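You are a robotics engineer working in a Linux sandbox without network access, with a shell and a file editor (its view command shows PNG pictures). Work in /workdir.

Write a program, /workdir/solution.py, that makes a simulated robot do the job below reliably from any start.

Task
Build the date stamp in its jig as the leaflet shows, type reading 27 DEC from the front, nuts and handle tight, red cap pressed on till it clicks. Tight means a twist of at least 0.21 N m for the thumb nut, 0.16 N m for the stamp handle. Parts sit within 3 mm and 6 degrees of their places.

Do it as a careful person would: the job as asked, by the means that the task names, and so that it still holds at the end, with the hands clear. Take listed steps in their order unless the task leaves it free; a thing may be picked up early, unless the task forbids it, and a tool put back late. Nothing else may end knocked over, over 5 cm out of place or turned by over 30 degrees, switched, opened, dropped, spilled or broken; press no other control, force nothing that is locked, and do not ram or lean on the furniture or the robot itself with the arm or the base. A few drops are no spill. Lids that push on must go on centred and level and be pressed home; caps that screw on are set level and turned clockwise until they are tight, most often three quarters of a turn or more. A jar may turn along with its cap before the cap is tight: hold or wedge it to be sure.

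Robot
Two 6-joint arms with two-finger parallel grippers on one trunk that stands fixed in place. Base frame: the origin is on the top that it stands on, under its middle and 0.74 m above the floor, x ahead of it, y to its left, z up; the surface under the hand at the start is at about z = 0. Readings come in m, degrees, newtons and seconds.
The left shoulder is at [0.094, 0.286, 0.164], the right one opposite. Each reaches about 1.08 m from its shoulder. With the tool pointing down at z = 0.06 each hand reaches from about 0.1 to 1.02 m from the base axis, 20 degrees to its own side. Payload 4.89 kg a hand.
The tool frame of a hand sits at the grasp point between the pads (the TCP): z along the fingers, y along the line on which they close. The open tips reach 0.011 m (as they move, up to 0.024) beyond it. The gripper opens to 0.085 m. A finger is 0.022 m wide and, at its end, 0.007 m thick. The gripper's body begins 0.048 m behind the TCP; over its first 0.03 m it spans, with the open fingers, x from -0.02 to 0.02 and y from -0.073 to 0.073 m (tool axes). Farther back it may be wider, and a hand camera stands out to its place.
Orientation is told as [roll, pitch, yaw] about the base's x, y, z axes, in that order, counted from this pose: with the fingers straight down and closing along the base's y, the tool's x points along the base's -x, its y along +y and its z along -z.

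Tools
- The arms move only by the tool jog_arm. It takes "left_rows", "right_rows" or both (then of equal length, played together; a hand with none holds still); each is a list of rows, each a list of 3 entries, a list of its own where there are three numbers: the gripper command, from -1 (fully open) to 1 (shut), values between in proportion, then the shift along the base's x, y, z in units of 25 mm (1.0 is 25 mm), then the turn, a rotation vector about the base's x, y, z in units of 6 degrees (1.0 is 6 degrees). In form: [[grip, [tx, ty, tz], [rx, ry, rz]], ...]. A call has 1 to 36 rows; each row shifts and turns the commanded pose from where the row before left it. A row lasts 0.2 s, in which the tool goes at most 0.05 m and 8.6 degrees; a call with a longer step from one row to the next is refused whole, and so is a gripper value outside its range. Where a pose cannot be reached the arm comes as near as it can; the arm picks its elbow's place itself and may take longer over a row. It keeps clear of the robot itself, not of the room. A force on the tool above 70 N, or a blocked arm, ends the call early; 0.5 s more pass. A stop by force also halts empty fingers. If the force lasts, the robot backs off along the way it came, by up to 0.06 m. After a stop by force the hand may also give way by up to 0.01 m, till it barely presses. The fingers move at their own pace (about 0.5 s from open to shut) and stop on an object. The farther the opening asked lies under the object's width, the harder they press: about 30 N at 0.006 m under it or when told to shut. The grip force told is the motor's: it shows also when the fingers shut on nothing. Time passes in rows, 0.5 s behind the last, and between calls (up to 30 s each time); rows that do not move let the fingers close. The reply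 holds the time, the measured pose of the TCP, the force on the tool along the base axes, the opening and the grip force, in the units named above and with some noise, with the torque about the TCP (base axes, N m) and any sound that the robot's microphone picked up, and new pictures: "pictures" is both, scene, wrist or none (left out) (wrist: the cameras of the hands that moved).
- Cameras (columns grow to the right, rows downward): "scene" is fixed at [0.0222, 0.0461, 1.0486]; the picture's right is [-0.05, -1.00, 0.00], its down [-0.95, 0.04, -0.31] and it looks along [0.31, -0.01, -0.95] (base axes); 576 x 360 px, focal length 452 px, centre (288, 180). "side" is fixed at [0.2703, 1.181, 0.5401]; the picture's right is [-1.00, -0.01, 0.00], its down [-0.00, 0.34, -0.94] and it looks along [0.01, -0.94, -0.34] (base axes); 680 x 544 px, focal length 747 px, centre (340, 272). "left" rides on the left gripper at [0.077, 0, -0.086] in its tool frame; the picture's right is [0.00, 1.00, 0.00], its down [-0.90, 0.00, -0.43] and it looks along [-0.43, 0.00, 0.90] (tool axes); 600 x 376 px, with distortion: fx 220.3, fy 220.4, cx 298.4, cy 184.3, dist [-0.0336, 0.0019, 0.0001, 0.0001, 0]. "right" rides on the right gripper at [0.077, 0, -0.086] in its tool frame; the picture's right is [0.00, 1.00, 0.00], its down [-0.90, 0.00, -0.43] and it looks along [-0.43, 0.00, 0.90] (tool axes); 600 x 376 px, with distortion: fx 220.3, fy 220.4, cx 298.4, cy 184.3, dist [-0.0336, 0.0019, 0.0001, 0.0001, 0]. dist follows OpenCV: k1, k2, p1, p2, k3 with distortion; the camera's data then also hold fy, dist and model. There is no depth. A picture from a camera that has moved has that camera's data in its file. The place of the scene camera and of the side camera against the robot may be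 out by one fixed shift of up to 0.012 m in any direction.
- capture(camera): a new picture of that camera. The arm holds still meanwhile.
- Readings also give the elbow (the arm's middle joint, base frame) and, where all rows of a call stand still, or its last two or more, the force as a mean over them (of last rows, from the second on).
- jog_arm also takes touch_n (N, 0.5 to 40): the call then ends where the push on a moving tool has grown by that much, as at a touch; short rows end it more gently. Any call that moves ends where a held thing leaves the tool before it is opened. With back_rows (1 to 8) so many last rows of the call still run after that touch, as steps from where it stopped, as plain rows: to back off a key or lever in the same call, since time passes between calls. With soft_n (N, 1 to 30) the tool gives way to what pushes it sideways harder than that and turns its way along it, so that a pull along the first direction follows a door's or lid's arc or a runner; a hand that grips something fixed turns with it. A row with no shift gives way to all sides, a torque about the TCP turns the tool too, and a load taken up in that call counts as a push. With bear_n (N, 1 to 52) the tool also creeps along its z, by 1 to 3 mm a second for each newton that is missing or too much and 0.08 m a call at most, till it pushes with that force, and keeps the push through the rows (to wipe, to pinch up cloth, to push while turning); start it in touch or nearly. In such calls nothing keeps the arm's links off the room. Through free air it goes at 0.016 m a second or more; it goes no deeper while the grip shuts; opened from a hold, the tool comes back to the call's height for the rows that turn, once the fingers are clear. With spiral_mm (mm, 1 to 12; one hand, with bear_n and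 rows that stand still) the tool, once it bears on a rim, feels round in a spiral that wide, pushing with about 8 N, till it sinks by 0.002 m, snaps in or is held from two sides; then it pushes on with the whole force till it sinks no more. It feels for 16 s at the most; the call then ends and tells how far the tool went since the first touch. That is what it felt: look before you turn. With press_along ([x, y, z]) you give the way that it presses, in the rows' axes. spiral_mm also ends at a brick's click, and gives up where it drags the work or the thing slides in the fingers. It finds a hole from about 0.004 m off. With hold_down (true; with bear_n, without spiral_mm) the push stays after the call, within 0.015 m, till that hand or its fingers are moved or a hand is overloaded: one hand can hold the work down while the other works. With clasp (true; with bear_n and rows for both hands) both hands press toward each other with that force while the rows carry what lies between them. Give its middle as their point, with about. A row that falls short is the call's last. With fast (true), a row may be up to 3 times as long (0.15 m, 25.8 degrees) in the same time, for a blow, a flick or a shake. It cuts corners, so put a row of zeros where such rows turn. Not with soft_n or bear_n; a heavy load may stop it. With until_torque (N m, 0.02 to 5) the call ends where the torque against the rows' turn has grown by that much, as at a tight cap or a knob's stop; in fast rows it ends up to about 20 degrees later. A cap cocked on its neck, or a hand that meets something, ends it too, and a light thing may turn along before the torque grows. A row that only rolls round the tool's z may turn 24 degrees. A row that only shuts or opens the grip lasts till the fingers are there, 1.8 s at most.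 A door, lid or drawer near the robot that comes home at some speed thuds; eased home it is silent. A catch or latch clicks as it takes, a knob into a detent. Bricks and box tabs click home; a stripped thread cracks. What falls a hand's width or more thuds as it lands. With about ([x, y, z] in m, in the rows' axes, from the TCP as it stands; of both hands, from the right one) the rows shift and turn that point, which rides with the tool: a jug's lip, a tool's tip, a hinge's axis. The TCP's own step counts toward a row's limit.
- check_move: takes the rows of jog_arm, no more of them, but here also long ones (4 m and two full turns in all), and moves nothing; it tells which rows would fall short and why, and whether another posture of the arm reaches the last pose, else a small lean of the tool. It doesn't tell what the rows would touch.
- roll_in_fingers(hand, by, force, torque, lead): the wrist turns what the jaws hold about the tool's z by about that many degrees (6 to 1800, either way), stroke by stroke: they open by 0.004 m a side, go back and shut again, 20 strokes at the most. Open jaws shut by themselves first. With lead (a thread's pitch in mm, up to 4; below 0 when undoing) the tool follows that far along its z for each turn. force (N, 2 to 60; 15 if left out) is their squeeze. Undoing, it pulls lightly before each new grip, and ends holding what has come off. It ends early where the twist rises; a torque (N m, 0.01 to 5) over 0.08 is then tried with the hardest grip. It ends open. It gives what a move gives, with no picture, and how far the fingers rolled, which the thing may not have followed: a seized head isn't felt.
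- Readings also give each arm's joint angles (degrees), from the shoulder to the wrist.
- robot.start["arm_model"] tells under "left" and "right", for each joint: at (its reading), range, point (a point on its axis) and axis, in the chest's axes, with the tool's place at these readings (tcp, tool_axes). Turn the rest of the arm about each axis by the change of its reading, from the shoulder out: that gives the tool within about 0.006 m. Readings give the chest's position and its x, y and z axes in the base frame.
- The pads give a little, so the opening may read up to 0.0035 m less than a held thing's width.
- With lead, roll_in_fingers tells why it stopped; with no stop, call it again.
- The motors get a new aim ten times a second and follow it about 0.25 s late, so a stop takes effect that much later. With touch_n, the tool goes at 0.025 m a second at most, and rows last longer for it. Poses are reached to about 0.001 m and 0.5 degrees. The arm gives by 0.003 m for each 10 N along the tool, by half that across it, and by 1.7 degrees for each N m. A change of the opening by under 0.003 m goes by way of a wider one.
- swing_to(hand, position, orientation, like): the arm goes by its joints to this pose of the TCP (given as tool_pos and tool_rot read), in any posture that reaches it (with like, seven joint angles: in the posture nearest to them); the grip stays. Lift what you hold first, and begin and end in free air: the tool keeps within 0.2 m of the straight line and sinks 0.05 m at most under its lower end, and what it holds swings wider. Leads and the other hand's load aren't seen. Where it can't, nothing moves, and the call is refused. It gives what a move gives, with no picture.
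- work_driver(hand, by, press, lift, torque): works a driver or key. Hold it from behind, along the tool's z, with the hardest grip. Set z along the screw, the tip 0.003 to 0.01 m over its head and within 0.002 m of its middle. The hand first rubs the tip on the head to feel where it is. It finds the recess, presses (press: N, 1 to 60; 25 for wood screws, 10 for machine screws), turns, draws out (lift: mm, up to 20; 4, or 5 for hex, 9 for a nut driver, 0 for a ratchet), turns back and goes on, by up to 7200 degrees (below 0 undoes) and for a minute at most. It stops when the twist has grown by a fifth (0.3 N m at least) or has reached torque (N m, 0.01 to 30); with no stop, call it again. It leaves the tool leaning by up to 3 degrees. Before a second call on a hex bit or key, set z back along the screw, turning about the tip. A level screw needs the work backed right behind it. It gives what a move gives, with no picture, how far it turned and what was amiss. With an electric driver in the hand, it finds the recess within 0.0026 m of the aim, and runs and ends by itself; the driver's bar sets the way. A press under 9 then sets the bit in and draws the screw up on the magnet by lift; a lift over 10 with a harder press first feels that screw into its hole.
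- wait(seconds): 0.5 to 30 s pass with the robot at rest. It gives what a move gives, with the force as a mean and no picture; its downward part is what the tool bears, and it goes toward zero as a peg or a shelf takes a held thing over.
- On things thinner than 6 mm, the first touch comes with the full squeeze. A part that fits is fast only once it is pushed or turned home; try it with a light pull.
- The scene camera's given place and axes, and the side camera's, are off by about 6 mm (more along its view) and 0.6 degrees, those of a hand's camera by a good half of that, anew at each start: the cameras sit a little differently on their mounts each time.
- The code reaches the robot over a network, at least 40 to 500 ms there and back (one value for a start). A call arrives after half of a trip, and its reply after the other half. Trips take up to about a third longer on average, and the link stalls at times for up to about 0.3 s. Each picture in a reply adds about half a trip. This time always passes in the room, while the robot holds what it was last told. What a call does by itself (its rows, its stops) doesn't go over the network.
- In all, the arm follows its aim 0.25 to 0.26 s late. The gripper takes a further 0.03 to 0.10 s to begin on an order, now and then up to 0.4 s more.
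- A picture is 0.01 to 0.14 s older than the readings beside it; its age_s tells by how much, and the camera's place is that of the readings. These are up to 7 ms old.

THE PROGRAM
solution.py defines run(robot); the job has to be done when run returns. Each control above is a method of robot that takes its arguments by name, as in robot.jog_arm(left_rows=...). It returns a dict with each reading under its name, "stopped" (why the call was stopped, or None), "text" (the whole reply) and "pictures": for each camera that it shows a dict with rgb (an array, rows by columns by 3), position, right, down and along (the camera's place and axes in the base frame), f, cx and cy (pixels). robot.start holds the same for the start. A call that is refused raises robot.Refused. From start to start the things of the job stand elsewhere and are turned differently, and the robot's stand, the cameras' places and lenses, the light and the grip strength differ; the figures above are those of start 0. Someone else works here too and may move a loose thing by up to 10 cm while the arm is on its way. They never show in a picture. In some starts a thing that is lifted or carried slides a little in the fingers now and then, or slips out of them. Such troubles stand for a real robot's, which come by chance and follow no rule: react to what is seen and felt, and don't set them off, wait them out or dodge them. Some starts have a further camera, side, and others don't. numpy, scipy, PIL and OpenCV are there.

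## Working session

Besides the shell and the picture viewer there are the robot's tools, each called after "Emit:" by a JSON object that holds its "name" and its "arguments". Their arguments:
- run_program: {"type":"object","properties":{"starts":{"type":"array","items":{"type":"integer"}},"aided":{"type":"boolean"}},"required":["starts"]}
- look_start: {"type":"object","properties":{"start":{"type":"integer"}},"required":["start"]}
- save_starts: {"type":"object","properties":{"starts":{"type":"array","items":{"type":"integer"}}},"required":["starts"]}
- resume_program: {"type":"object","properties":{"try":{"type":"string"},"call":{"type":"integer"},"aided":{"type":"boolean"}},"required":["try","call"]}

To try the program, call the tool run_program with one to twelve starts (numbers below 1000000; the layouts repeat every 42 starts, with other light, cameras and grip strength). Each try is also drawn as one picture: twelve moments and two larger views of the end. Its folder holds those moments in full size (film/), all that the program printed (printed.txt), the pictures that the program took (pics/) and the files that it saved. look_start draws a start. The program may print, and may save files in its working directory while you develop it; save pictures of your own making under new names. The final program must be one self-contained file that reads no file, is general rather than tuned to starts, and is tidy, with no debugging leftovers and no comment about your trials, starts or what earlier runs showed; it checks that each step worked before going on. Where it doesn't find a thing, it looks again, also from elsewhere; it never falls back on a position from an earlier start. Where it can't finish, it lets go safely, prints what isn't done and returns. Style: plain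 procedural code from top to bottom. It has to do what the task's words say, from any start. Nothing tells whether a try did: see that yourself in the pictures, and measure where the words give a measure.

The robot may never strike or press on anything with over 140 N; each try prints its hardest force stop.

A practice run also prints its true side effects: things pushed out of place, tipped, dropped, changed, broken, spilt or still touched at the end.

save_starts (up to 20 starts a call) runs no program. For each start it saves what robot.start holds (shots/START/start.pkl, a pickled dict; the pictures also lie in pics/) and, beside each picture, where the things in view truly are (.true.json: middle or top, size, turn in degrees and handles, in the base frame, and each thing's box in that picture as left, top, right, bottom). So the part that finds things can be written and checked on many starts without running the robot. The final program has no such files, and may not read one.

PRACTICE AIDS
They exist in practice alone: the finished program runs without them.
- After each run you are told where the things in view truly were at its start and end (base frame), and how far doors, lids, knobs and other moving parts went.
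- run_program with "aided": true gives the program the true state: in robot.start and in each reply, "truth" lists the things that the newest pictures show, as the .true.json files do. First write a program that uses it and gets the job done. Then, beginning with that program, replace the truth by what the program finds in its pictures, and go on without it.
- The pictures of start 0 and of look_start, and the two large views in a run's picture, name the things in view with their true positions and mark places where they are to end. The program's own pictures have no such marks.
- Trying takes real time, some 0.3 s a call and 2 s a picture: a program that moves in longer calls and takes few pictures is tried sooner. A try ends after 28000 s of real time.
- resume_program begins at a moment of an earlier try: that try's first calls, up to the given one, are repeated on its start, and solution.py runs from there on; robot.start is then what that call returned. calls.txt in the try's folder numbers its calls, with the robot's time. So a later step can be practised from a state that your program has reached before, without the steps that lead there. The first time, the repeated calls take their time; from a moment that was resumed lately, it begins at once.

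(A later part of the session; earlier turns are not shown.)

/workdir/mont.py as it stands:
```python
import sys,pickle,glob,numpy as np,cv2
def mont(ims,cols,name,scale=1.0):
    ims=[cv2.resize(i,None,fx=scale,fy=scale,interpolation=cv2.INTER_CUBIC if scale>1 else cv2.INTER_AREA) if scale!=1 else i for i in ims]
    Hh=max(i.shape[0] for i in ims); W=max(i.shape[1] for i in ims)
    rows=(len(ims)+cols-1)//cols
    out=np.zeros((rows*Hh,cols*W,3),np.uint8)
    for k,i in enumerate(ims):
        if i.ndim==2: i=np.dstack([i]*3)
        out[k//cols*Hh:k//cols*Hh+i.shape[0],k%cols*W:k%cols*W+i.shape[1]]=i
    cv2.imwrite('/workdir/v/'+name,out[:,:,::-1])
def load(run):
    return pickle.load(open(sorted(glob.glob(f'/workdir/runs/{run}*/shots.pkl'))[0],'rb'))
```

Emit:
{"name": "run_program", "arguments": {"starts": [0]}}

```text
start 0: the program ran to its end; ended at 245 s after 218 calls; force stops 0; side effects: none; picture: runs/007_start0/film.png
truly, at the start (base frame, m): type block letter c middle [0.296, 0.345, 0.026], turned -93.0 degrees; type block seven middle [0.431, 0.27, 0.02], turned 138.0 degrees; type block letter e middle [0.29, 0.231, 0.026], turned -93.0 degrees; type block two middle [0.234, 0.059, 0.02], turned 138.0 degrees; type block letter d middle [0.352, 0.266, 0.026], turned -93.0 degrees; stamp top plate middle [0.4, -0.268, 0.02], turned 112.0 degrees; thumb nut middle [0.283, -0.116, 0.012], turned -118.0 degrees; thumb nut middle [0.28, -0.209, 0.016], turned -92.0 degrees; stamp handle middle [0.286, -0.32, 0.045], turned -42.0 degrees; red handle cap middle [0.292, -0.413, 0.008], turned -31.0 degrees; date stamp leaflet middle [0.565, -0.192, 0.133], turned -89.0 degrees; type block letter n middle [0.354, 0.304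, 0.026], turned -93.0 degrees; green staff t-shirt middle [0.557, 0.193, 0.044]; type block five middle [0.35, 0.228, 0.026], turned -93.0 degrees; type case middle [0.323, 0.287, 0.013], turned -93.0 degrees; type block one middle [0.292, 0.269, 0.026], turned -93.0 degrees
truly, at the end (base frame, m): type block letter c middle [0.296, 0.345, 0.026], turned -93.0 degrees; type block seven middle [0.431, 0.27, 0.02], turned 138.0 degrees; type block letter e middle [0.29, 0.231, 0.026], turned -93.0 degrees; type block two middle [0.234, 0.059, 0.02], turned 138.0 degrees; type block letter d middle [0.352, 0.266, 0.026], turned -93.0 degrees; stamp top plate middle [0.4, -0.268, 0.02], turned 112.0 degrees; thumb nut middle [0.283, -0.116, 0.012], turned -118.0 degrees; thumb nut middle [0.305, -0.266, 0.016], turned -92.0 degrees; stamp handle middle [0.286, -0.32, 0.045], turned -42.0 degrees; red handle cap middle [0.292, -0.413, 0.008], turned -31.0 degrees; stamp parts board middle [0.309, -0.239, 0.011], turned -92.0 degrees; date stamp leaflet middle [0.565, -0.192, 0.133], turned -89.0 degrees; type block letter n middle [0.354, 0.304, 0.026], turned -93.0 degrees; type block one middle [0.292, 0.269, 0.026], turned -93.0 degrees; type case middle [0.323, 0.287, 0.013], turned -93.0 degrees; stamp frame middle [0.31, 0.045, 0.048], turned -90.0 degrees
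m would meet the robot's body; short by 0.001 m and 7.0 degrees)
right joints allow a turn about the tool's z of: [250.0, -90.0]
chest position: [0.0001, 0.0, 0.1641]
chest axes: [[1.0, 0.0, 0.0], [0.0, 1.0, 0.0], [0.0, 0.0, 1.0]]
SHORT [ 0.25132118 -0.209       0.0569576 ] [ 0.265  -0.2099  0.1306] d out of reach, approached as far as the arm can: row 1 (row 1: the arm would meet the robot's body; short by 0.007 m and 8.0 degrees)
right joints allow a turn about the tool's z of: [250.0, -90.0]
chest position: [0.0001, 0.0, 0.1641]
chest axes: [[1.0, 0.0, 0.0], [0.0, 1.0, 0.0], [0.0, 0.0, 1.0]]
SHORT [np.float64(0.25466025403784437), np.float64(-0.32), 0.13] [ 0.2654 -0.3212  0.1288] and out of reach, approached as far as the arm can: row 8 (row 8: the arm would meet the robot's body; short by 0.002 m and 5.0 degrees)
right joints allow a turn about the tool's z of: [140.0, 0.0]
chest position: [0.0001, 0.0, 0.1641]
chest axes: [[1.0, 0.0, 0.0], [0.0, 1.0, 0.0], [0.0, 0.0, 1.0]]
SHORT [ 0.25466025 -0.32        0.11928203] [ 0.2655 -0.3211  0.1289] and out of reach, approached as far as the arm can: row 1 (row 1: the arm would meet the robot's body; short by 0.002 m and 7.0 degrees)
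right joints allow a turn about the tool's z of: [140.0, 0.0]
chest position: [0.0001, 0.0, 0.1641]
chest axes: [[1.0, 0.0, 0.0], [0.0, 1.0, 0.0], [0.0, 0.0, 1.0]]
SHORT [np.float64(0.27489899283371655), np.float64(-0.413), 0.13] [ 0.2861 -0.4114  0.1311] and out of reach, approached as far as the arm can: row 2 (row 2: the arm would meet the robot's body; short by 0.002 m and 3.0 degrees)
right joints allow a turn about the tool's z of: [0.0, -50.0]
chest position: [0.0001, 0.0, 0.1641]
chest axes: [[1.0, 0.0, 0.0], [0.0, 1.0, 0.0], [0.0, 0.0, 1.0]]
SHORT [ 0.27489899 -0.413       0.05498463] [ 0.2861 -0.4115  0.1312] and out of reach, approached as far as the arm can: row 1 (row 1: the arm would meet the robot's body; short by 0.026 m and 6.0 degrees)
right joints allow a turn about the tool's z of: [0.0, -50.0]
chest position: [0.0001, 0.0, 0.1641]
chest axes: [[1.0, 0.0, 0.0], [0.0, 1.0, 0.0], [0.0, 0.0, 1.0]]
SHORT [ 0.38021413 -0.27599401  0.07696152] [ 0.3821 -0.2773  0.1145] nd out of reach, approached as far as the arm can: row 1 (row 1: the arm would meet the robot's body; short by 0.011 m and 0.0 degrees)
right joints allow a turn about the tool's z of: [0.0, -140.0]
chest position: [0.0001, 0.0, 0.1641]
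chest axes: [[1.0, 0.0, 0.0], [0.0, 1.0, 0.0], [0.0, 0.0, 1.0]]
```

```bash
cd /workdir; python3 -c "
import pickle
print({str(pickle.load(open(f'shots/{s}/start.pkl','rb'))['arm_model']['left']['point'][0])+str(pickle.load(open(f'shots/{s}/start.pkl','rb'))['chest position']) for s in range(42)})
for s in range(0,42,3):
    d=pickle.load(open(f'shots/{s}/start.pkl','rb')); print(s,d['left_tool_pos'],d['left_tool_rot'],d['right_tool_pos'],d['right_tool_rot'],d['left_joint angles'])
"
```

```text
{'[0.06, 0.42, 0.0][0.0001, -0.0002, 0.1638]', '[0.06, 0.42, 0.0][0.0001, -0.0, 0.164]', '[0.06, 0.42, 0.0][-0.0001, -0.0, 0.1641]', '[0.06, 0.42, 0.0][-0.0, 0.0001, 0.1641]', '[0.06, 0.42, 0.0][-0.0, -0.0001, 0.1639]', '[0.06, 0.42, 0.0][0.0, 0.0, 0.164]', '[0.06, 0.42, 0.0][0.0001, -0.0001, 0.164]', '[0.06, 0.42, 0.0][-0.0001, -0.0001, 0.164]', '[0.06, 0.42, 0.0][-0.0003, 0.0001, 0.164]', '[0.06, 0.42, 0.0][0.0003, -0.0001, 0.1639]', '[0.06, 0.42, 0.0][-0.0, -0.0001, 0.164]', '[0.06, 0.42, 0.0][0.0, -0.0001, 0.1641]', '[0.06, 0.42, 0.0][-0.0001, -0.0002, 0.1639]', '[0.06, 0.42, 0.0][0.0, 0.0, 0.1641]', '[0.06, 0.42, 0.0][0.0001, -0.0001, 0.1639]', '[0.06, 0.42, 0.0][-0.0, 0.0001, 0.164]', '[0.06, 0.42, 0.0][-0.0001, -0.0001, 0.1641]', '[0.06, 0.42, 0.0][-0.0001, -0.0, 0.164]', '[0.06, 0.42, 0.0][0.0001, 0.0, 0.1641]', '[0.06, 0.42, 0.0][-0.0002, -0.0001, 0.1642]', '[0.06, 0.42, 0.0][0.0, 0.0, 0.1639]', '[0.06, 0.42, 0.0][0.0001, -0.0, 0.1638]', '[0.06, 0.42, 0.0][0.0002, 0.0001, 0.1641]', '[0.06, 0.42, 0.0][-0.0001, 0.0001, 0.164]', '[0.06, 0.42, 0.0][-0.0, 0.0001, 0.1639]', '[0.06, 0.42, 0.0][-0.0, -0.0001, 0.1641]', '[0.06, 0.42, 0.0][0.0001, 0.0001, 0.1639]', '[0.06, 0.42, 0.0][0.0001, 0.0001, 0.164]', '[0.06, 0.42, 0.0][0.0001, -0.0, 0.1641]', '[0.06, 0.42, 0.0][0.0001, -0.0001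, 0.1641]', '[0.06, 0.42, 0.0][0.0001, 0.0, 0.164]', '[0.06, 0.42, 0.0][0.0002, 0.0001, 0.1642]'}
0 [0.502, 0.3937, 0.2702] [0.0, 0.0, 0.0] [0.5578, -0.0599, 0.3107] [0.0, 0.0, 0.0] [-14.2, -8.6, 0.0, 109.1, 100.6, 90.0, -14.2]
3 [0.5901, 0.3666, 0.2771] [0.0, 0.0, 0.0] [0.5476, -0.1229, 0.2907] [0.0, 0.0, 0.0] [-8.8, 4.0, 0.0, 96.1, 100.1, 90.0, -8.8]
6 [0.5605, 0.3668, 0.2838] [0.0, 0.0, 0.0] [0.5346, -0.1702, 0.3674] [0.0, 0.0, 0.0] [-9.4, -0.2, 0.0, 99.5, 99.3, 90.0, -9.4]
9 [0.5574, 0.4317, 0.3296] [0.0, 0.0, 0.0] [0.553, -0.0946, 0.3245] [0.0, 0.0, 0.0] [-17.0, -1.7, 0.0, 94.2, 92.5, 90.0, -17.0]
12 [0.488, 0.3418, 0.3492] [0.0, 0.0, 0.0] [0.5473, -0.1218, 0.3088] [0.1, -0.1, 0.0] [-7.6, -10.6, 0.0, 99.2, 88.6, 90.0, -7.5]
15 [0.4435, 0.3953, 0.2836] [0.0, 0.0, 0.0] [0.5507, -0.1063, 0.2618] [0.0, 0.0, 0.0] [-16.7, -17.7, 0.0, 114.1, 96.3, 90.0, -16.7]
18 [0.4717, 0.3039, 0.3352] [0.0, 0.0, 0.0] [0.5261, -0.1949, 0.2637] [0.0, 0.0, 0.0] [-2.5, -11.6, 0.0, 102.1, 90.5, 90.0, -2.5]
21 [0.4992, 0.2559, 0.3467] [0.0, 0.0, 0.0] [0.5288, -0.1872, 0.289] [0.0, 0.0, 0.0] [3.9, -5.8, 0.0, 95.5, 89.7, 90.0, 3.9]
24 [0.5265, 0.1946, 0.2918] [0.0, 0.0, 0.0] [0.5211, -0.2077, 0.2879] [0.0, 0.0, 0.0] [10.8, 1.7, 0.0, 96.4, 98.1, 90.0, 10.8]
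27 [0.6227, 0.2468, 0.2977] [0.0, 0.0, 0.0] [0.5276, -0.1903, 0.3459] [0.1, 0.0, 0.0] [4.0, 11.3, 0.0, 84.7, 96.0, 90.0, 4.0]
30 [0.5071, 0.2403, 0.3031] [0.0, 0.0, 0.0] [0.6769, -0.3301, 0.2705] [0.0, 0.0, 0.0] [5.8, -3.6, 0.0, 99.9, 96.3, 90.0, 5.8]
33 [0.5951, 0.3645, 0.2631] [0.0, 0.0, 0.0] [0.5551, -0.0808, 0.3153] [0.0, 0.0, 0.0] [-8.5, 5.1, 0.0, 97.0, 102.1, 90.0, -8.5]
36 [0.574, 0.5521, 0.3409] [0.0, 0.0, 0.0] [0.5481, -0.1196, 0.3354] [0.0, 0.0, 0.0] [-29.0, 2.9, 0.0, 87.9, 90.8, 90.0, -29.0]
39 [0.5132, 0.3545, 0.3118] [0.0, 0.0, 0.0] [0.62, -0.177, 0.2871] [0.0, 0.0, 0.0] [-8.8, -7.2, 0.0, 101.8, 94.7, 90.0, -8.8]
```

```bash
cd /workdir; head -18 runs/007_start0/printed.txt | cut -c1-200; grep '^fine' runs/007_start0/printed.txt | cut -c6-140; grep -A0 SHORT runs/007_start0/printed.txt | cut -c1-100 | head -8; head -5 runs/007_start0/calls.txt | cut -c1-200
```

```text
STOP stopped in row 21 (right hand): the force on the tool changed by as much as was asked; the commanded pose now lies on the row's line, as far along as the tool got
touch 0.085 12.2 [0.2096, -0.0799, 0.011] [0.0, 0.0, 0.0] 0.0853 0.0 [-0.7, -0.8, 0.9] [-0.02, -0.01, -0.01] stopped in row 21 (right hand): the force on the tool changed by as much as was asked; the 
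  wait 13.3 [0.2096, -0.0799, 0.011] [0.0, 0.0, 0.0] 0.0853 0.2 [0.8, 1.0, 1.1] [0.03, 0.0, -0.03] None
STOP stopped in row 14 (right hand): the force on the tool changed by as much as was asked; the commanded pose now lies on the row's line, as far along as the tool got
touch 0.06 18.1 [0.2107, -0.0803, 0.0187] [0.0, 0.0, 0.0] 0.0602 0.2 [0.4, 0.5, -0.1] [0.01, -0.02, -0.02] stopped in row 14 (right hand): the force on the tool changed by as much as was asked; the co
  wait 19.2 [0.2107, -0.0803, 0.0187] [0.0, 0.0, 0.0] 0.0602 0.3 [-0.4, -0.2, -0.1] [0.0, 0.01, 0.04] None
STOP stopped in row 9 (right hand): the force on the tool changed by as much as was asked; the commanded pose now lies on the row's line, as far along as the tool got
touch 0.04 23.1 [0.2093, -0.0805, 0.0226] [0.0, 0.0, 0.0] 0.0406 0.1 [0.6, -0.1, 0.6] [0.01, 0.0, 0.02] stopped in row 9 (right hand): the force on the tool changed by as much as was asked; the comman
  wait 24.2 [0.2093, -0.0805, 0.0226] [0.0, 0.0, 0.0] 0.0406 0.1 [-0.3, 0.0, -0.8] [0.0, 0.0, -0.02] None
STOP stopped in row 9 (right hand): the force on the tool changed by as much as was asked; the commanded pose now lies on the row's line, as far along as the tool got
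touch 0.03 27.9 [0.2106, -0.0801, 0.0235] [0.0, 0.0, 0.0] 0.0305 0.1 [-0.3, -0.7, 0.0] [0.03, -0.01, -0.04] stopped in row 9 (right hand): the force on the tool changed by as much as was asked; the co
  wait 29.0 [0.2106, -0.0801, 0.0235] [0.0, 0.0, 0.0] 0.0305 0.1 [-0.7, -0.4, 0.6] [0.06, 0.02, -0.03] None
STOP stopped in row 8 (right hand): the force on the tool changed by as much as was asked; the commanded pose now lies on the row's line, as far along as the tool got
touch 0.02 32.5 [0.2094, -0.0784, 0.024] [0.0, 0.0, 0.0] 0.0206 0.1 [-0.4, -0.2, 1.1] [-0.01, 0.02, -0.01] stopped in row 8 (right hand): the force on the tool changed by as much as was asked; the com
  wait 33.6 [0.2094, -0.0784, 0.024] [0.0, 0.0, 0.0] 0.0206 0.1 [-0.2, 0.1, 1.5] [0.01, -0.01, -0.01] None
STOP stopped in row 9 (right hand): the force on the tool changed by as much as was asked; the commanded pose now lies on the row's line, as far along as the tool got
touch 0.0 37.4 [0.2104, -0.0805, 0.0238] [0.0, 0.0, 0.0] 0.0001 24.2 [-0.2, 0.7, -0.5] [0.0, 0.03, 0.0] stopped in row 9 (right hand): the force on the tool changed by as much as was asked; the comman
  wait 38.4 [0.2104, -0.0805, 0.0238] [0.0, 0.0, 0.0] 0.0001 24.2 [0.0, 0.1, 0.8] [-0.03, 0.0, 0.01] None
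0 1 0 [0.2102, -0.0787, 0.1305] [0.1, 0.1, 0.0] [45.1, -11.5, 0.0, 133.5, 122.0, 89.8, 45.1]
0 1 1 [0.2099, -0.0801, 0.1305] [0.1, 0.1, 0.0] [45.0, -11.7, 0.0, 133.7, 122.0, 89.8, 45.0]
0 1 2 [0.2111, -0.0799, 0.1305] [0.1, 0.1, 0.0] [44.8, -11.6, 0.0, 133.6, 122.0, 89.8, 44.9]
0 1 3 [0.211, -0.0799, 0.1305] [0.1, 0.1, 0.0] [44.9, -11.6, 0.0, 133.6, 122.0, 89.8, 44.9]
0 1 4 [0.211, -0.0799, 0.1305] [0.1, 0.1, 0.0] [44.9, -11.6, 0.0, 133.6, 122.0, 89.8, 44.9]
0 1 5 [0.211, -0.0799, 0.1305] [0.1, 0.1, 0.0] [44.9, -11.6, 0.0, 133.6, 122.0, 89.8, 44.9]
0 1 6 [0.211, -0.0799, 0.1305] [0.1, 0.1, 0.0] [44.9, -11.6, 0.0, 133.6, 122.0, 89.8, 44.9]
0 1 7 [0.211, -0.0799, 0.1305] [0.1, 0.1, 0.0] [44.9, -11.6, 0.0, 133.6, 122.0, 89.8, 44.9]
0 1 8 [0.212, -0.081, 0.1304] [0.1, 0.1, 0.0] [44.6, -11.7, 0.0, 133.7, 122.0, 89.8, 44.6]
0 1 9 [0.2119, -0.0803, 0.1303] [0.1, 0.1, 0.0] [44.7, -11.6, 0.0, 133.6, 122.0, 89.9, 44.7]
0 1 10 [0.2119, -0.0803, 0.1303] [0.1, 0.1, 0.0] [44.7, -11.6, 0.0, 133.6, 122.0, 89.8, 44.7]
0 1 11 [0.2119, -0.0803, 0.1303] [0.1, 0.1, 0.0] [44.7, -11.6, 0.0, 133.6, 122.0, 89.8, 44.7]
0 -1 0 [0.2119, -0.0803, 0.1303] [0.1, 0.1, 0.0] [44.7, -11.6, 0.0, 133.6, 122.0, 89.8, 44.7]
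0 -1 1 [0.2119, -0.0803, 0.1303] [0.1, 0.1, 0.0] [44.7, -11.6, 0.0, 133.6, 122.0, 89.8, 44.7]
0 -1 2 [0.2119, -0.0803, 0.1303] [0.1, 0.1, 0.0] [44.7, -11.6, 0.0, 133.6, 122.0, 89.8, 44.7]
0 -1 3 [0.2119, -0.0803, 0.1303] [0.1, 0.1, 0.0] [44.7, -11.6, 0.0, 133.6, 122.0, 89.8, 44.7]
0 -1 4 [0.2119, -0.0803, 0.1303] [0.1, 0.1, 0.0] [44.7, -11.6, 0.0, 133.6, 122.0, 89.8, 44.7]
0 -1 5 [0.2119, -0.0803, 0.1303] [0.1, 0.1, 0.0] [44.7, -11.6, 0.0, 133.6, 122.0, 89.8, 44.7]
0 -1 6 [0.2108, -0.0801, 0.1305] [0.1, 0.1, 0.0] [44.8, -11.7, 0.0, 133.7, 122.0, 89.9, 44.8]
0 -1 7 [0.2109, -0.0801, 0.1305] [0.1, 0.1, 0.0] [44.8, -11.7, 0.0, 133.7, 122.0, 89.8, 44.8]
0 -1 8 [0.2109, -0.0801, 0.1305] [0.1, 0.1, 0.0] [44.8, -11.7, 0.0, 133.7, 122.0, 89.8, 44.8]
0 -1 9 [0.2109, -0.0802, 0.1305] [0.1, 0.1, 0.0] [44.8, -11.7, 0.0, 133.7, 122.0, 89.8, 44.8]
0 -1 10 [0.2101, -0.0809, 0.1305] [0.1, 0.1, 0.0] [44.8, -11.8, 0.0, 133.8, 122.0, 89.8, 44.8]
0 -1 11 [0.2102, -0.0808, 0.1305] [0.1, 0.1, 0.0] [44.8, -11.8, 0.0, 133.8, 122.0, 89.8, 44.8]
1 1 0 [0.2101, -0.0799, 0.1305] [0.1, 0.1, 0.0] [45.0, -11.6, 0.0, 133.6, 122.0, 89.9, 45.0]
1 1 1 [0.2102, -0.08, 0.1305] [0.1, 0.1, 0.0] [44.9, -11.6, 0.0, 133.7, 122.0, 89.8, 45.0]
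1 1 2 [0.2101, -0.08, 0.1305] [0.1, 0.1, 0.0] [44.9, -11.6, 0.0, 133.7, 122.0, 89.8, 45.0]
1 1 3 [0.2103, -0.0787, 0.1302] [0.1, 0.1, 0.0] [45.1, -11.5, 0.0, 133.5, 122.0, 89.9, 45.1]
1 1 4 [0.2103, -0.0788, 0.1303] [0.1, 0.1, 0.0] [45.0, -11.5, 0.0, 133.5, 122.0, 89.8, 45.1]
1 1 5 [0.2103, -0.0788, 0.1303] [0.1, 0.1, 0.0] [45.0, -11.5, 0.0, 133.5, 122.0, 89.8, 45.1]
1 1 6 [0.2103, -0.0788, 0.1303] [0.1, 0.1, 0.0] [45.0, -11.5, 0.0, 133.5, 122.0, 89.8, 45.1]
1 1 7 [0.2103, -0.0788, 0.1303] [0.1, 0.1, 0.0] [45.0, -11.5, 0.0, 133.5, 122.0, 89.8, 45.1]
1 1 8 [0.2103, -0.0788, 0.1303] [0.1, 0.1, 0.0] [45.0, -11.5, 0.0, 133.5, 122.0, 89.8, 45.1]
1 1 9 [0.2103, -0.0788, 0.1303] [0.1, 0.1, 0.0] [45.0, -11.5, 0.0, 133.5, 122.0, 89.8, 45.1]
1 1 10 [0.2092, -0.0789, 0.1304] [0.1, 0.1, 0.0] [45.2, -11.5, 0.0, 133.6, 122.0, 89.9, 45.2]
1 1 11 [0.2093, -0.0789, 0.1304] [0.1, 0.1, 0.0] [45.2, -11.5, 0.0, 133.6, 122.0, 89.8, 45.2]
1 -1 0 [0.2093, -0.0789, 0.1304] [0.1, 0.1, 0.0] [45.2, -11.5, 0.0, 133.6, 122.0, 89.8, 45.2]
1 -1 1 [0.2093, -0.0789, 0.1304] [0.1, 0.1, 0.0] [45.2, -11.5, 0.0, 133.6, 122.0, 89.8, 45.2]
1 -1 2 [0.2101, -0.0781, 0.1302] [0.1, 0.1, 0.0] [45.2, -11.3, 0.0, 133.4, 122.1, 89.8, 45.2]
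1 -1 3 [0.2098, -0.0783, 0.1303] [0.1, 0.1, 0.0] [45.2, -11.4, 0.0, 133.5, 122.1, 89.8, 45.2]
1 -1 4 [0.2098, -0.0783, 0.1303] [0.1, 0.1, 0.0] [45.2, -11.4, 0.0, 133.5, 122.1, 89.8, 45.2]
1 -1 5 [0.2098, -0.0783, 0.1303] [0.1, 0.1, 0.0] [45.2, -11.4, 0.0, 133.5, 122.1, 89.8, 45.2]
1 -1 6 [0.21, -0.0791, 0.1304] [0.1, 0.1, 0.0] [45.0, -11.6, 0.0, 133.6, 122.0, 89.8, 45.1]
1 -1 7 [0.21, -0.079, 0.1304] [0.1, 0.1, 0.0] [45.1, -11.5, 0.0, 133.6, 122.0, 89.8, 45.1]
1 -1 8 [0.21, -0.0791, 0.1304] [0.1, 0.1, 0.0] [45.1, -11.5, 0.0, 133.6, 122.0, 89.8, 45.1]
1 -1 9 [0.2098, -0.0803, 0.1304] [0.1, 0.1, 0.0] [44.9, -11.7, 0.0, 133.7, 122.0, 89.8, 45.0]
1 -1 10 [0.2098, -0.0802, 0.1304] [0.1, 0.1, 0.0] [45.0, -11.7, 0.0, 133.7, 122.0, 89.8, 45.0]
1 -1 11 [0.2098, -0.0802, 0.1304] [0.1, 0.1, 0.0] [45.0, -11.7, 0.0, 133.7, 122.0, 89.8, 45.0]
SHORT [np.float64(0.2513211781824477), np.float64(-0.209), 0.13] [ 0.265  -0.2099  0.1307] out of re
--
SHORT [ 0.25132118 -0.209       0.0569576 ] [ 0.265  -0.2099  0.1306] d out of reach, approached as 
--
SHORT [np.float64(0.25466025403784437), np.float64(-0.32), 0.13] [ 0.2654 -0.3212  0.1288] and out o
--
SHORT [ 0.25466025 -0.32        0.11928203] [ 0.2655 -0.3211  0.1289] and out of reach, approached a
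--
1 1.8 s jog_arm
2 3.6 s jog_arm
3 5.8 s jog_arm
4 7.4 s jog_arm
5 12.2 s jog_arm
```

```bash
cd /workdir; cat >> mont.py <<'E'
def proj(pic,P):
    P=np.atleast_2d(P)-pic['position']
    z=P@pic['along']; x=P@pic['right']/z; y=P@pic['down']/z
    if 'dist' in pic:
        r2=x*x+y*y; k=1+pic['dist'][0]*r2+pic['dist'][1]*r2*r2; x=x*k;y=y*k
    return np.stack([pic['f']*x+pic['cx'],pic.get('fy',pic['f'])*y+pic['cy']],1)
def crop(pic,P,w=50,h=50,k=4,gain=1.3):
    u,v=proj(pic,P)[0]
    c=cv2.getRectSubPix(pic['rgb'],(2*w,2*h),(float(round(u))-.5,float(round(v))-.5))
    c=np.clip(c*gain,0,255).astype(np.uint8)
    return cv2.resize(c[::-1,::-1],None,fx=k,fy=k,interpolation=cv2.INTER_CUBIC)
E
python3 -c "
from mont import *
S=load('007')
print([(i,s['tag']) for i,s in enumerate(S)])
L=[crop(s['pic'],[0.234,0.059,0.025],40,40) for s in S if s['tag']=='two']
L+=[crop(s['pic'],[0.305,-0.266,0.016],40,40) for s in S if s['tag']=='nut'][:3]
L+=[crop(s['pic'],[0.283,-0.116,0.012],40,40) for s in S if s['tag']=='nut'][:3]
L+=[crop(s['pic'],[0.292,-0.413,0.008],40,40) for s in S if s['tag']=='cap'][:2]
mont(L,5,'a.png')
mont([crop(S[i]['pic'],[0.31,0.045,0.035],170,55,5) for i in (2,7)],1,'b.png')
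"
```

```text
[(0, 'jig'), (1, 'jig'), (2, 'jig'), (3, 'jig'), (4, 'jig'), (5, 'jig'), (6, 'jig'), (7, 'jig'), (8, 'jig'), (9, 'jig'), (10, 'jig'), (11, 'jig'), (12, 'two'), (13, 'two'), (14, 'two'), (15, 'two'), (16, 'two'), (17, 'two'), (18, 'two'), (19, 'nut'), (20, 'nut'), (21, 'nut'), (22, 'nut'), (23, 'nut'), (24, 'handle'), (25, 'handle'), (26, 'handle'), (27, 'handle'), (28, 'handle'), (29, 'handle'), (30, 'cap'), (31, 'cap'), (32, 'cap'), (33, 'plate'), (34, 'plate'), (35, 'plate'), (36, 'plate')]
```

View /workdir/v/a.png

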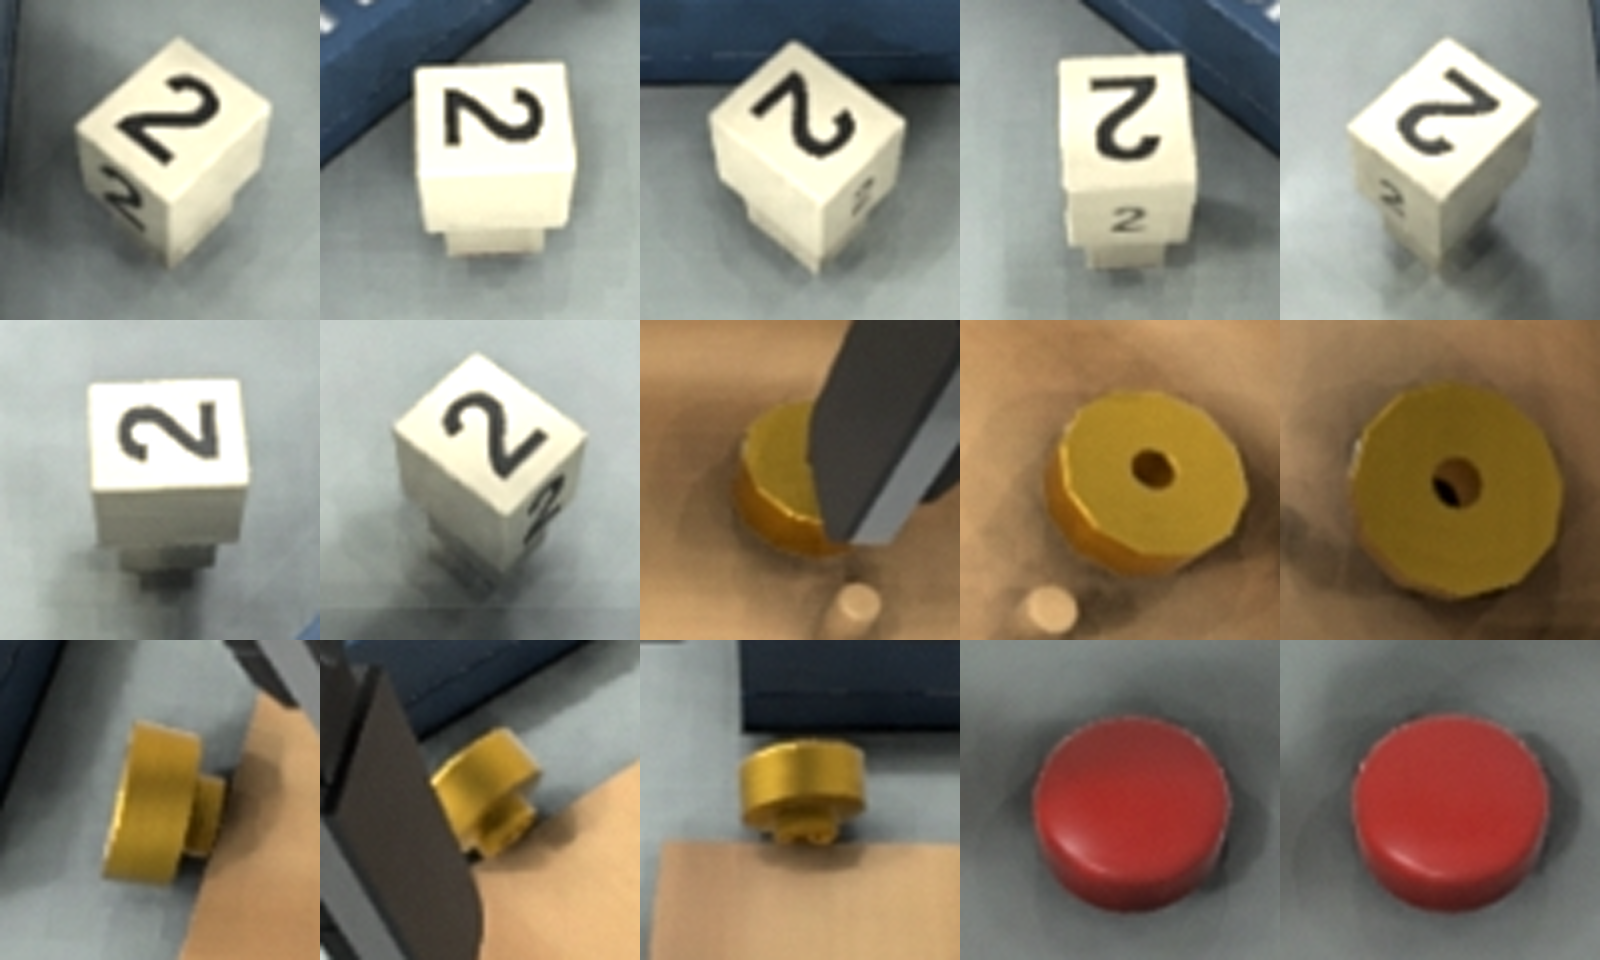

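View /workdir/v/b.png

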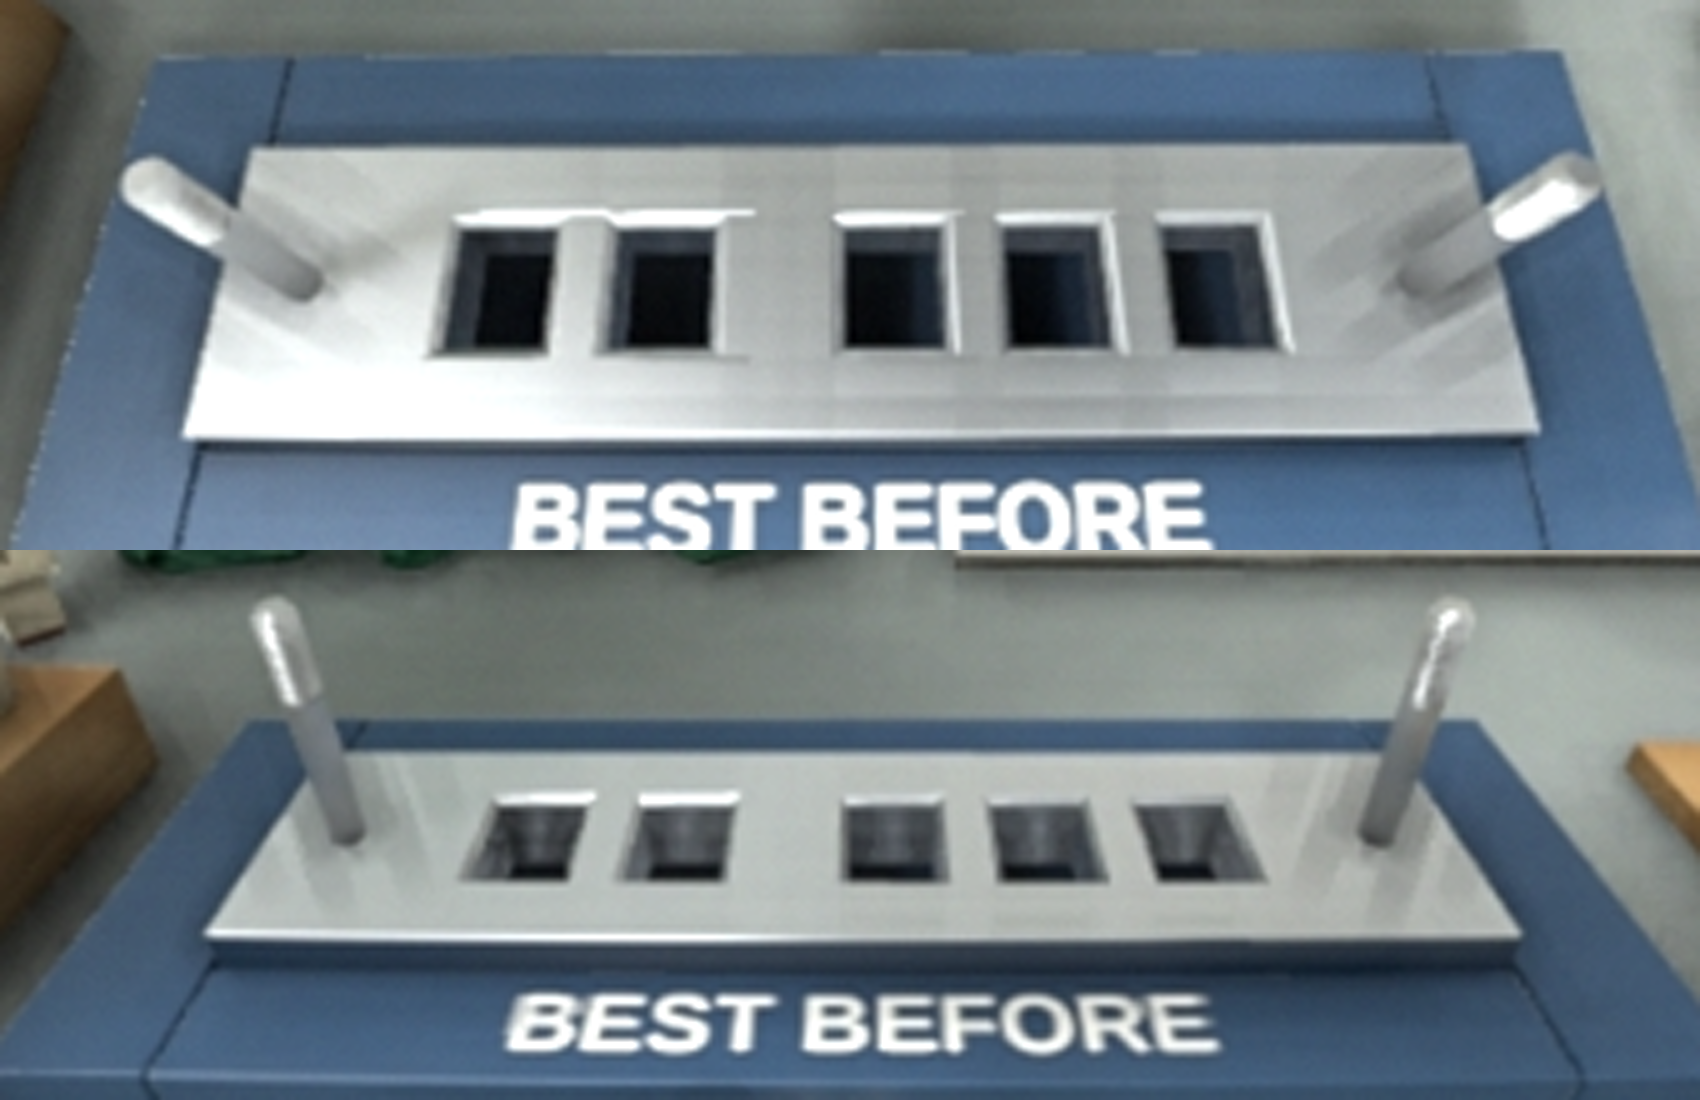

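```bash
cd /workdir; mkdir -p src; cat > src/p1_geom.py <<'E'
import re

import cv2
import numpy as np
from scipy import ndimage
from scipy.spatial.transform import Rotation

# ---------------------------------------------------------------------------
# Poses. Lengths are in mm, angles in degrees, poses are 4 x 4 matrices.
# ---------------------------------------------------------------------------

UP = np.array([0.0, 0.0, 1.0])


def unit(v):
    v = np.asarray(v, float)
    return v / (np.linalg.norm(v, axis=-1, keepdims=True) + 1e-12)


def pose(place=(0, 0, 0), turn=(0, 0, 0)):
    """The pose at a place, turned by a rotation vector."""
    T = np.eye(4)
    T[:3, :3] = cv2.Rodrigues(np.radians(np.asarray(turn, float)))[0]
    T[:3, 3] = place
    return T


def pose_from_axes(place, y, z):
    """The pose with the given z axis and its y axis as near to y as can be."""
    z = unit(z)
    x = unit(np.cross(y, z))
    T = np.eye(4)
    T[:3] = np.column_stack([x, np.cross(z, x), z, place])
    return T


def inverse(T):
    return np.linalg.inv(T)


def carry(T, points):
    return np.asarray(points, float) @ T[:3, :3].T + T[:3, 3]


def shifted(T, by):
    return pose(by) @ T


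def turn_between(A, B):
    """The rotation vector, in base axes, that takes A to B."""
    return Rotation.from_matrix(B[:3, :3] @ A[:3, :3].T).as_rotvec(degrees=True)


def angle(a, b):
    return np.degrees(np.arccos(np.clip(unit(a) @ unit(b), -1, 1)))


def heading(degrees):
    return np.array([np.cos(np.radians(degrees)), np.sin(np.radians(degrees)), 0.0])


# ---------------------------------------------------------------------------
# Shapes: convex pieces, and the edges by which a camera sees them.
# ---------------------------------------------------------------------------

def ring(radius, z, sides=36, x=0.0, y=0.0):
    a = (np.arange(sides) + 0.5) * 2 * np.pi / sides
    return np.column_stack([x + radius * np.cos(a), y + radius * np.sin(a), np.full(sides, z)])


def oblong(wide, deep, z, x=0.0, y=0.0):
    return np.array([[x + i * wide / 2, y + j * deep / 2, z] for i, j in ((1, 1), (-1, 1), (-1, -1), (1, -1))])


def piece(lower, upper, smooth=False, rims=(True, True)):
    """The convex piece between two rings of corners. Smooth sides show only as an outline."""
    lower_next, upper_next = np.roll(lower, -1, 0), np.roll(upper, -1, 0)
    sides = unit(np.cross(lower_next - lower, upper - lower))
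    top = unit(np.cross(upper[1] - upper[0], upper[2] - upper[1]))
    edges = [(lower[i], upper[i], sides[i], sides[i - 1], smooth) for i in range(len(lower))]
    if rims[0]:
        edges += [(lower[i], lower_next[i], sides[i], -top, False) for i in range(len(lower))]
    if rims[1]:
        edges += [(upper[i], upper_next[i], sides[i], top, False) for i in range(len(lower))]
    normals = np.vstack([sides, top, -top])
    offsets = np.sum(normals * np.vstack([lower, upper[0], lower[0]]), 1)
    return {"corners": np.vstack([lower, upper]), "normals": normals, "offsets": offsets, "edges": edges}


def box(wide, deep, z0, z1, x=0.0, y=0.0, rims=(True, True)):
    return piece(oblong(wide, deep, z0, x, y), oblong(wide, deep, z1, x, y), rims=rims)


def drum(r0, z0, r1, z1, x=0.0, y=0.0, rims=(True, True)):
    return piece(ring(r0, z0, x=x, y=y), ring(r1, z1, x=x, y=y), True, rims)


def opening(corners, normal=UP):
    """The edges of a hole in a flat face."""
    return [(a, b, normal, normal, False) for a, b in zip(corners, np.roll(corners, -1, 0))]


def shape(pieces, holes=(), spacing=1.5):
    """Pieces, with points spread along all their edges."""
    rows = []
    for a, b, n1, n2, smooth in [e for p in pieces for e in p["edges"]] + [e for h in holes for e in h]:
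        count = max(1, int(np.linalg.norm(b - a) / spacing))
        rows += [[*(a + (b - a) * (k + 0.5) / count), *unit(b - a), *n1, *n2, smooth] for k in range(count)]
    rows = np.array(rows)
    corners = np.vstack([p["corners"] for p in pieces])
    return {"pieces": pieces, "corners": corners, "middle": (corners.min(0) + corners.max(0)) / 2,
            "points": rows[:, :3], "along": rows[:, 3:6], "face1": rows[:, 6:9], "face2": rows[:, 9:12],
            "smooth": rows[:, 12] > 0}


def hidden(pieces, points, eye):
    """Which points have one of the pieces between them and the eye."""
    result = np.zeros(len(points), bool)
    for p in pieces:
        outside = points @ p["normals"].T - p["offsets"] + 0.15
        closing = (points - eye) @ p["normals"].T
        reach = outside / np.where(np.abs(closing) < 1e-9, 1e-9, closing)
        enter = np.where(closing > -1e-9, reach, 0.0).max(1)
        leave = np.where(closing <= -1e-9, reach, 1.0).min(1)
        result |= enter < leave
    return result


def distance_to(form, T, points):
    """How far the points lie outside a shape at the pose T (below zero: inside)."""
    local = carry(inverse(T), points)
    return np.min([(local @ p["normals"].T - p["offsets"]).max(1) for p in form["pieces"]], 0)
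E
cat > off.py <<'E'
# offline: dimension fitting
exec(open('/workdir/src/p1_geom.py').read())
from mont import *
def camT(pic):
    T=np.eye(4); M=np.column_stack([pic['right'],pic['down'],pic['along']]); u,_,vt=np.linalg.svd(M); T[:3,:3]=u@vt; T[:3,3]=pic['position']*1000; return T
def prj(pic,C,P,fs=1.0,k1=0):
    Q=carry(inverse(C),P); x=Q[:,:2]/Q[:,2:]; r2=(x**2).sum(1,keepdims=True); d=pic['dist']
    return x*(1+(d[0]+k1)*r2+d[1]*r2*r2)*[pic['f']*fs,pic['fy']*fs]+[pic['cx'],pic['cy']]
def visible(form,T,C):
    eye=carry(inverse(T),C[:3,3]); v=unit(eye-form['points'])
    a=(v*form['face1']).sum(1); b=(v*form['face2']).sum(1)
    ok=np.where(form['smooth'],a*b<0,(a>0.05)|(b>0.05)); idx=np.nonzero(ok)[0]
    return idx[~hidden(form['pieces'],form['points'][idx],eye)]
def measure(pic,C,form,T,rad):
    idx=visible(form,T,C); P=carry(T,form['points'][idx]); uv=prj(pic,C,P); t=unit(prj(pic,C,P+form['along'][idx]@T[:3,:3].T*0.1)-uv); n=t[:,::-1]*[1,-1]
    img=pic.setdefault('img',cv2.GaussianBlur(pic['rgb'].astype(np.float32),(0,0),0.6))
    if 'mask' not in pic:
        m=(pic['rgb'].max(2)<48).astype(np.uint8); m=cv2.morphologyEx(m,cv2.MORPH_OPEN,np.ones((3,3))); l,_=ndimage.label(m); m=np.isin(l,l[-1][l[-1]>0]); pic['mask']=cv2.dilate(m.astype(np.uint8),np.ones((15,15)))>0
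    ok=(uv[:,0]>8)&(uv[:,0]<592)&(uv[:,1]>8)&(uv[:,1]<368); ok[ok]&=~pic['mask'][uv[ok,1].astype(int),uv[ok,0].astype(int)]
    idx,uv,n=idx[ok],uv[ok],n[ok]
    if len(idx)==0: return idx,uv,n,np.zeros(0)
    s=np.arange(-rad-1,rad+1.01,0.25); Q=(uv[:,None]+n[:,None]*s[None,:,None]).astype(np.float32)
    pr=cv2.remap(img,Q[...,0],Q[...,1],cv2.INTER_CUBIC); g=np.linalg.norm(pr[:,4:]-pr[:,:-4],axis=2); s=s[2:-2]
    pk=(g[:,1:-1]>=g[:,:-2])&(g[:,1:-1]>g[:,2:]); sc=pk*np.sqrt(g[:,1:-1])*np.exp(-0.5*(s[1:-1]/rad)**2*2); k=sc.argmax(1)+1; r=np.arange(len(k))
    a,b,c=g[r,k-1],g[r,k],g[r,k+1]; off=s[k]+0.25*np.clip(0.5*(a-c)/(a-2*b+c-1e-9),-1,1)
    w=np.clip((b-3)/15,0,1)*(sc.max(1)>0)
    return idx,uv+n*off[:,None],n,w
def solve(build,p,free,pics,rads=(8,5,3,2,1.5,1.5),verbose=True):
    """build(p)->[(form,T)]; p has cam params c0..c5, fs, k1"""
    p=dict(p); cam=lambda p,pic: camT(pic)@pose([p['c0'],p['c1'],p['c2']],[p['c3'],p['c4'],p['c5']])
    for rad in rads:
        objs=build(p); M=[[measure(pic,cam(p,pic),f,T,rad) for f,T in objs] for pic in pics]
        def res(p):
            o=build(p); 
            return np.concatenate([((prj(pic,cam(p,pic),carry(T,f['points'][m[0]]),p.get('fs',1),p.get('k1',0))-m[1])*m[2]).sum(1) for pic,MM in zip(pics,M) for (f,T),m in zip(o,MM)])
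        w0=np.concatenate([m[3] for MM in M for m in MM]); r=res(p)
        J=np.column_stack([(res({**p,k:p[k]+1e-4})-r)/1e-4 for k in free]); d=np.zeros(len(free))
        for it in range(8):
            e=r+J@d; w=w0/(1+(e/(rad*0.25))**2); A=J.T@(J*w[:,None])+1e-3*np.eye(len(free)); d=-np.linalg.solve(A,J.T@(w*r))
        for k,x in zip(free,d): p[k]+=x
    sd=np.sqrt(np.diag(np.linalg.inv(A)))
    if verbose: print(' '.join('%s=%.2f(%.2f)'%(k,p[k],s) if k not in('fs','k1') else '%s=%.4f'%(k,p[k]) for k,s in zip(free,sd)),'| med res %.2f'%np.median(np.abs(e[w0>0.5])))
    return p
def overlay(pic,p,objs,P,w,h,k=4):
    C=camT(pic)@pose([p['c0'],p['c1'],p['c2']],[p['c3'],p['c4'],p['c5']])
    u,v=np.round(prj(pic,C,np.array([P]))[0]); c=cv2.getRectSubPix(pic['rgb'],(2*w,2*h),(float(u)-.5,float(v)-.5)); c=cv2.resize(np.clip(c*1.3,0,255).astype(np.uint8),None,fx=k,fy=k,interpolation=cv2.INTER_CUBIC)
    for f,T in objs:
        for x,y in prj(pic,C,carry(T,f['points'][visible(f,T,C)])): cv2.circle(c,(int(round((x-u+w+.5)*k-.5)),int(round((y-v+h+.5)*k-.5))),1,(255,0,255),-1)
    return c[::-1,::-1]
def fixed(pieces,holes=(),n=None,key=None,cache={}):
    E=[e for p in pieces for e in p["edges"]] + [e for h in holes for e in h]
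    cnt=cache.setdefault(key,[max(1,int(np.linalg.norm(e[1]-e[0])/n)) for e in E])
    A=np.array([[*e[0],*e[1],*e[2],*e[3],e[4]] for e in E]); R=np.repeat(A,cnt,0); f=np.concatenate([(np.arange(c)+.5)/c for c in cnt])[:,None]
    return dict(pieces=pieces,points=R[:,:3]*(1-f)+R[:,3:6]*f,along=unit(R[:,3:6]-R[:,:3]),face1=R[:,6:9],face2=R[:,9:12],smooth=R[:,12]>0)
CAM=dict(c0=0,c1=0,c2=0,c3=0,c4=0,c5=0,fs=1,k1=0); CK=['c0','c1','c2','c3','c4','c5']
E
cat > g1.py <<'E'
from off import *
S=load('007'); pics=[s['pic'] for s in S[:12]]
def b0(p): return [(fixed([box(240,84,0,28),box(p['fl'],p['fw'],28,p['ft'],rims=(False,True))],n=3,key='j0'),pose([p['x'],p['y'],0],[0,0,p['a']]))]
p=solve(b0,dict(CAM,x=310,y=45,a=-90,ft=34,fl=190,fw=44),CK+['x','y','a','ft'],pics,rads=(12,8,5,3,2,1.5,1.5))
p=solve(b0,p,CK+['x','y','a','ft','fl','fw'],pics,rads=(2,1.5))
solve(b0,p,CK+['x','y','a','ft','fs','k1'],pics,rads=(1.5,))
import pickle; pickle.dump(p,open('v/cam0.pkl','wb'))
# rectified top of the frame
out=[]
for i in (2,6,11):
    pic=pics[i]; C=camT(pic)@pose([p['c0'],p['c1'],p['c2']],[p['c3'],p['c4'],p['c5']])
    X,Y=np.meshgrid(np.arange(-100,100,0.125),np.arange(25,-25,-0.125)); P=carry(pose([310,45,0],[0,0,-90]),np.stack([X.ravel(),Y.ravel(),X.ravel()*0+p['ft']],1))
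    uv=prj(pic,C,P).reshape(*X.shape,2).astype(np.float32); im=cv2.remap(pic['rgb'],uv[...,0],uv[...,1],cv2.INTER_CUBIC)
    for x in range(-100,100,10): cv2.line(im,((x+100)*8,0),((x+100)*8,30),(255,255,0)); cv2.putText(im,str(x),((x+100)*8+2,40),0,0.45,(255,255,0))
    for y in range(-20,21,5): cv2.line(im,(770,(25-y)*8),(785,(25-y)*8),(255,0,0))
    out.append(im)
mont(out[:2],1,'a.png')
E
python3 g1.py
```

```text
c0=1.15(0.11) c1=1.18(0.14) c2=0.25(0.06) c3=-0.16(0.04) c4=0.21(0.03) c5=0.10(0.03) x=309.75(0.02) y=44.96(0.04) a=-90.06(0.04) ft=34.73(0.08) | med res 0.25
c0=1.17(0.11) c1=1.05(0.14) c2=0.17(0.07) c3=-0.19(0.04) c4=0.21(0.03) c5=0.10(0.03) x=309.75(0.02) y=44.97(0.04) a=-90.06(0.04) ft=34.47(0.10) fl=190.42(0.17) fw=44.18(0.06) | med res 0.24
c0=1.22(0.11) c1=1.14(0.15) c2=-0.54(0.39) c3=-0.17(0.04) c4=0.19(0.03) c5=0.10(0.03) x=309.75(0.02) y=44.95(0.04) a=-90.06(0.04) ft=34.50(0.08) fs=1.0037 k1=0.0009 | med res 0.24
```

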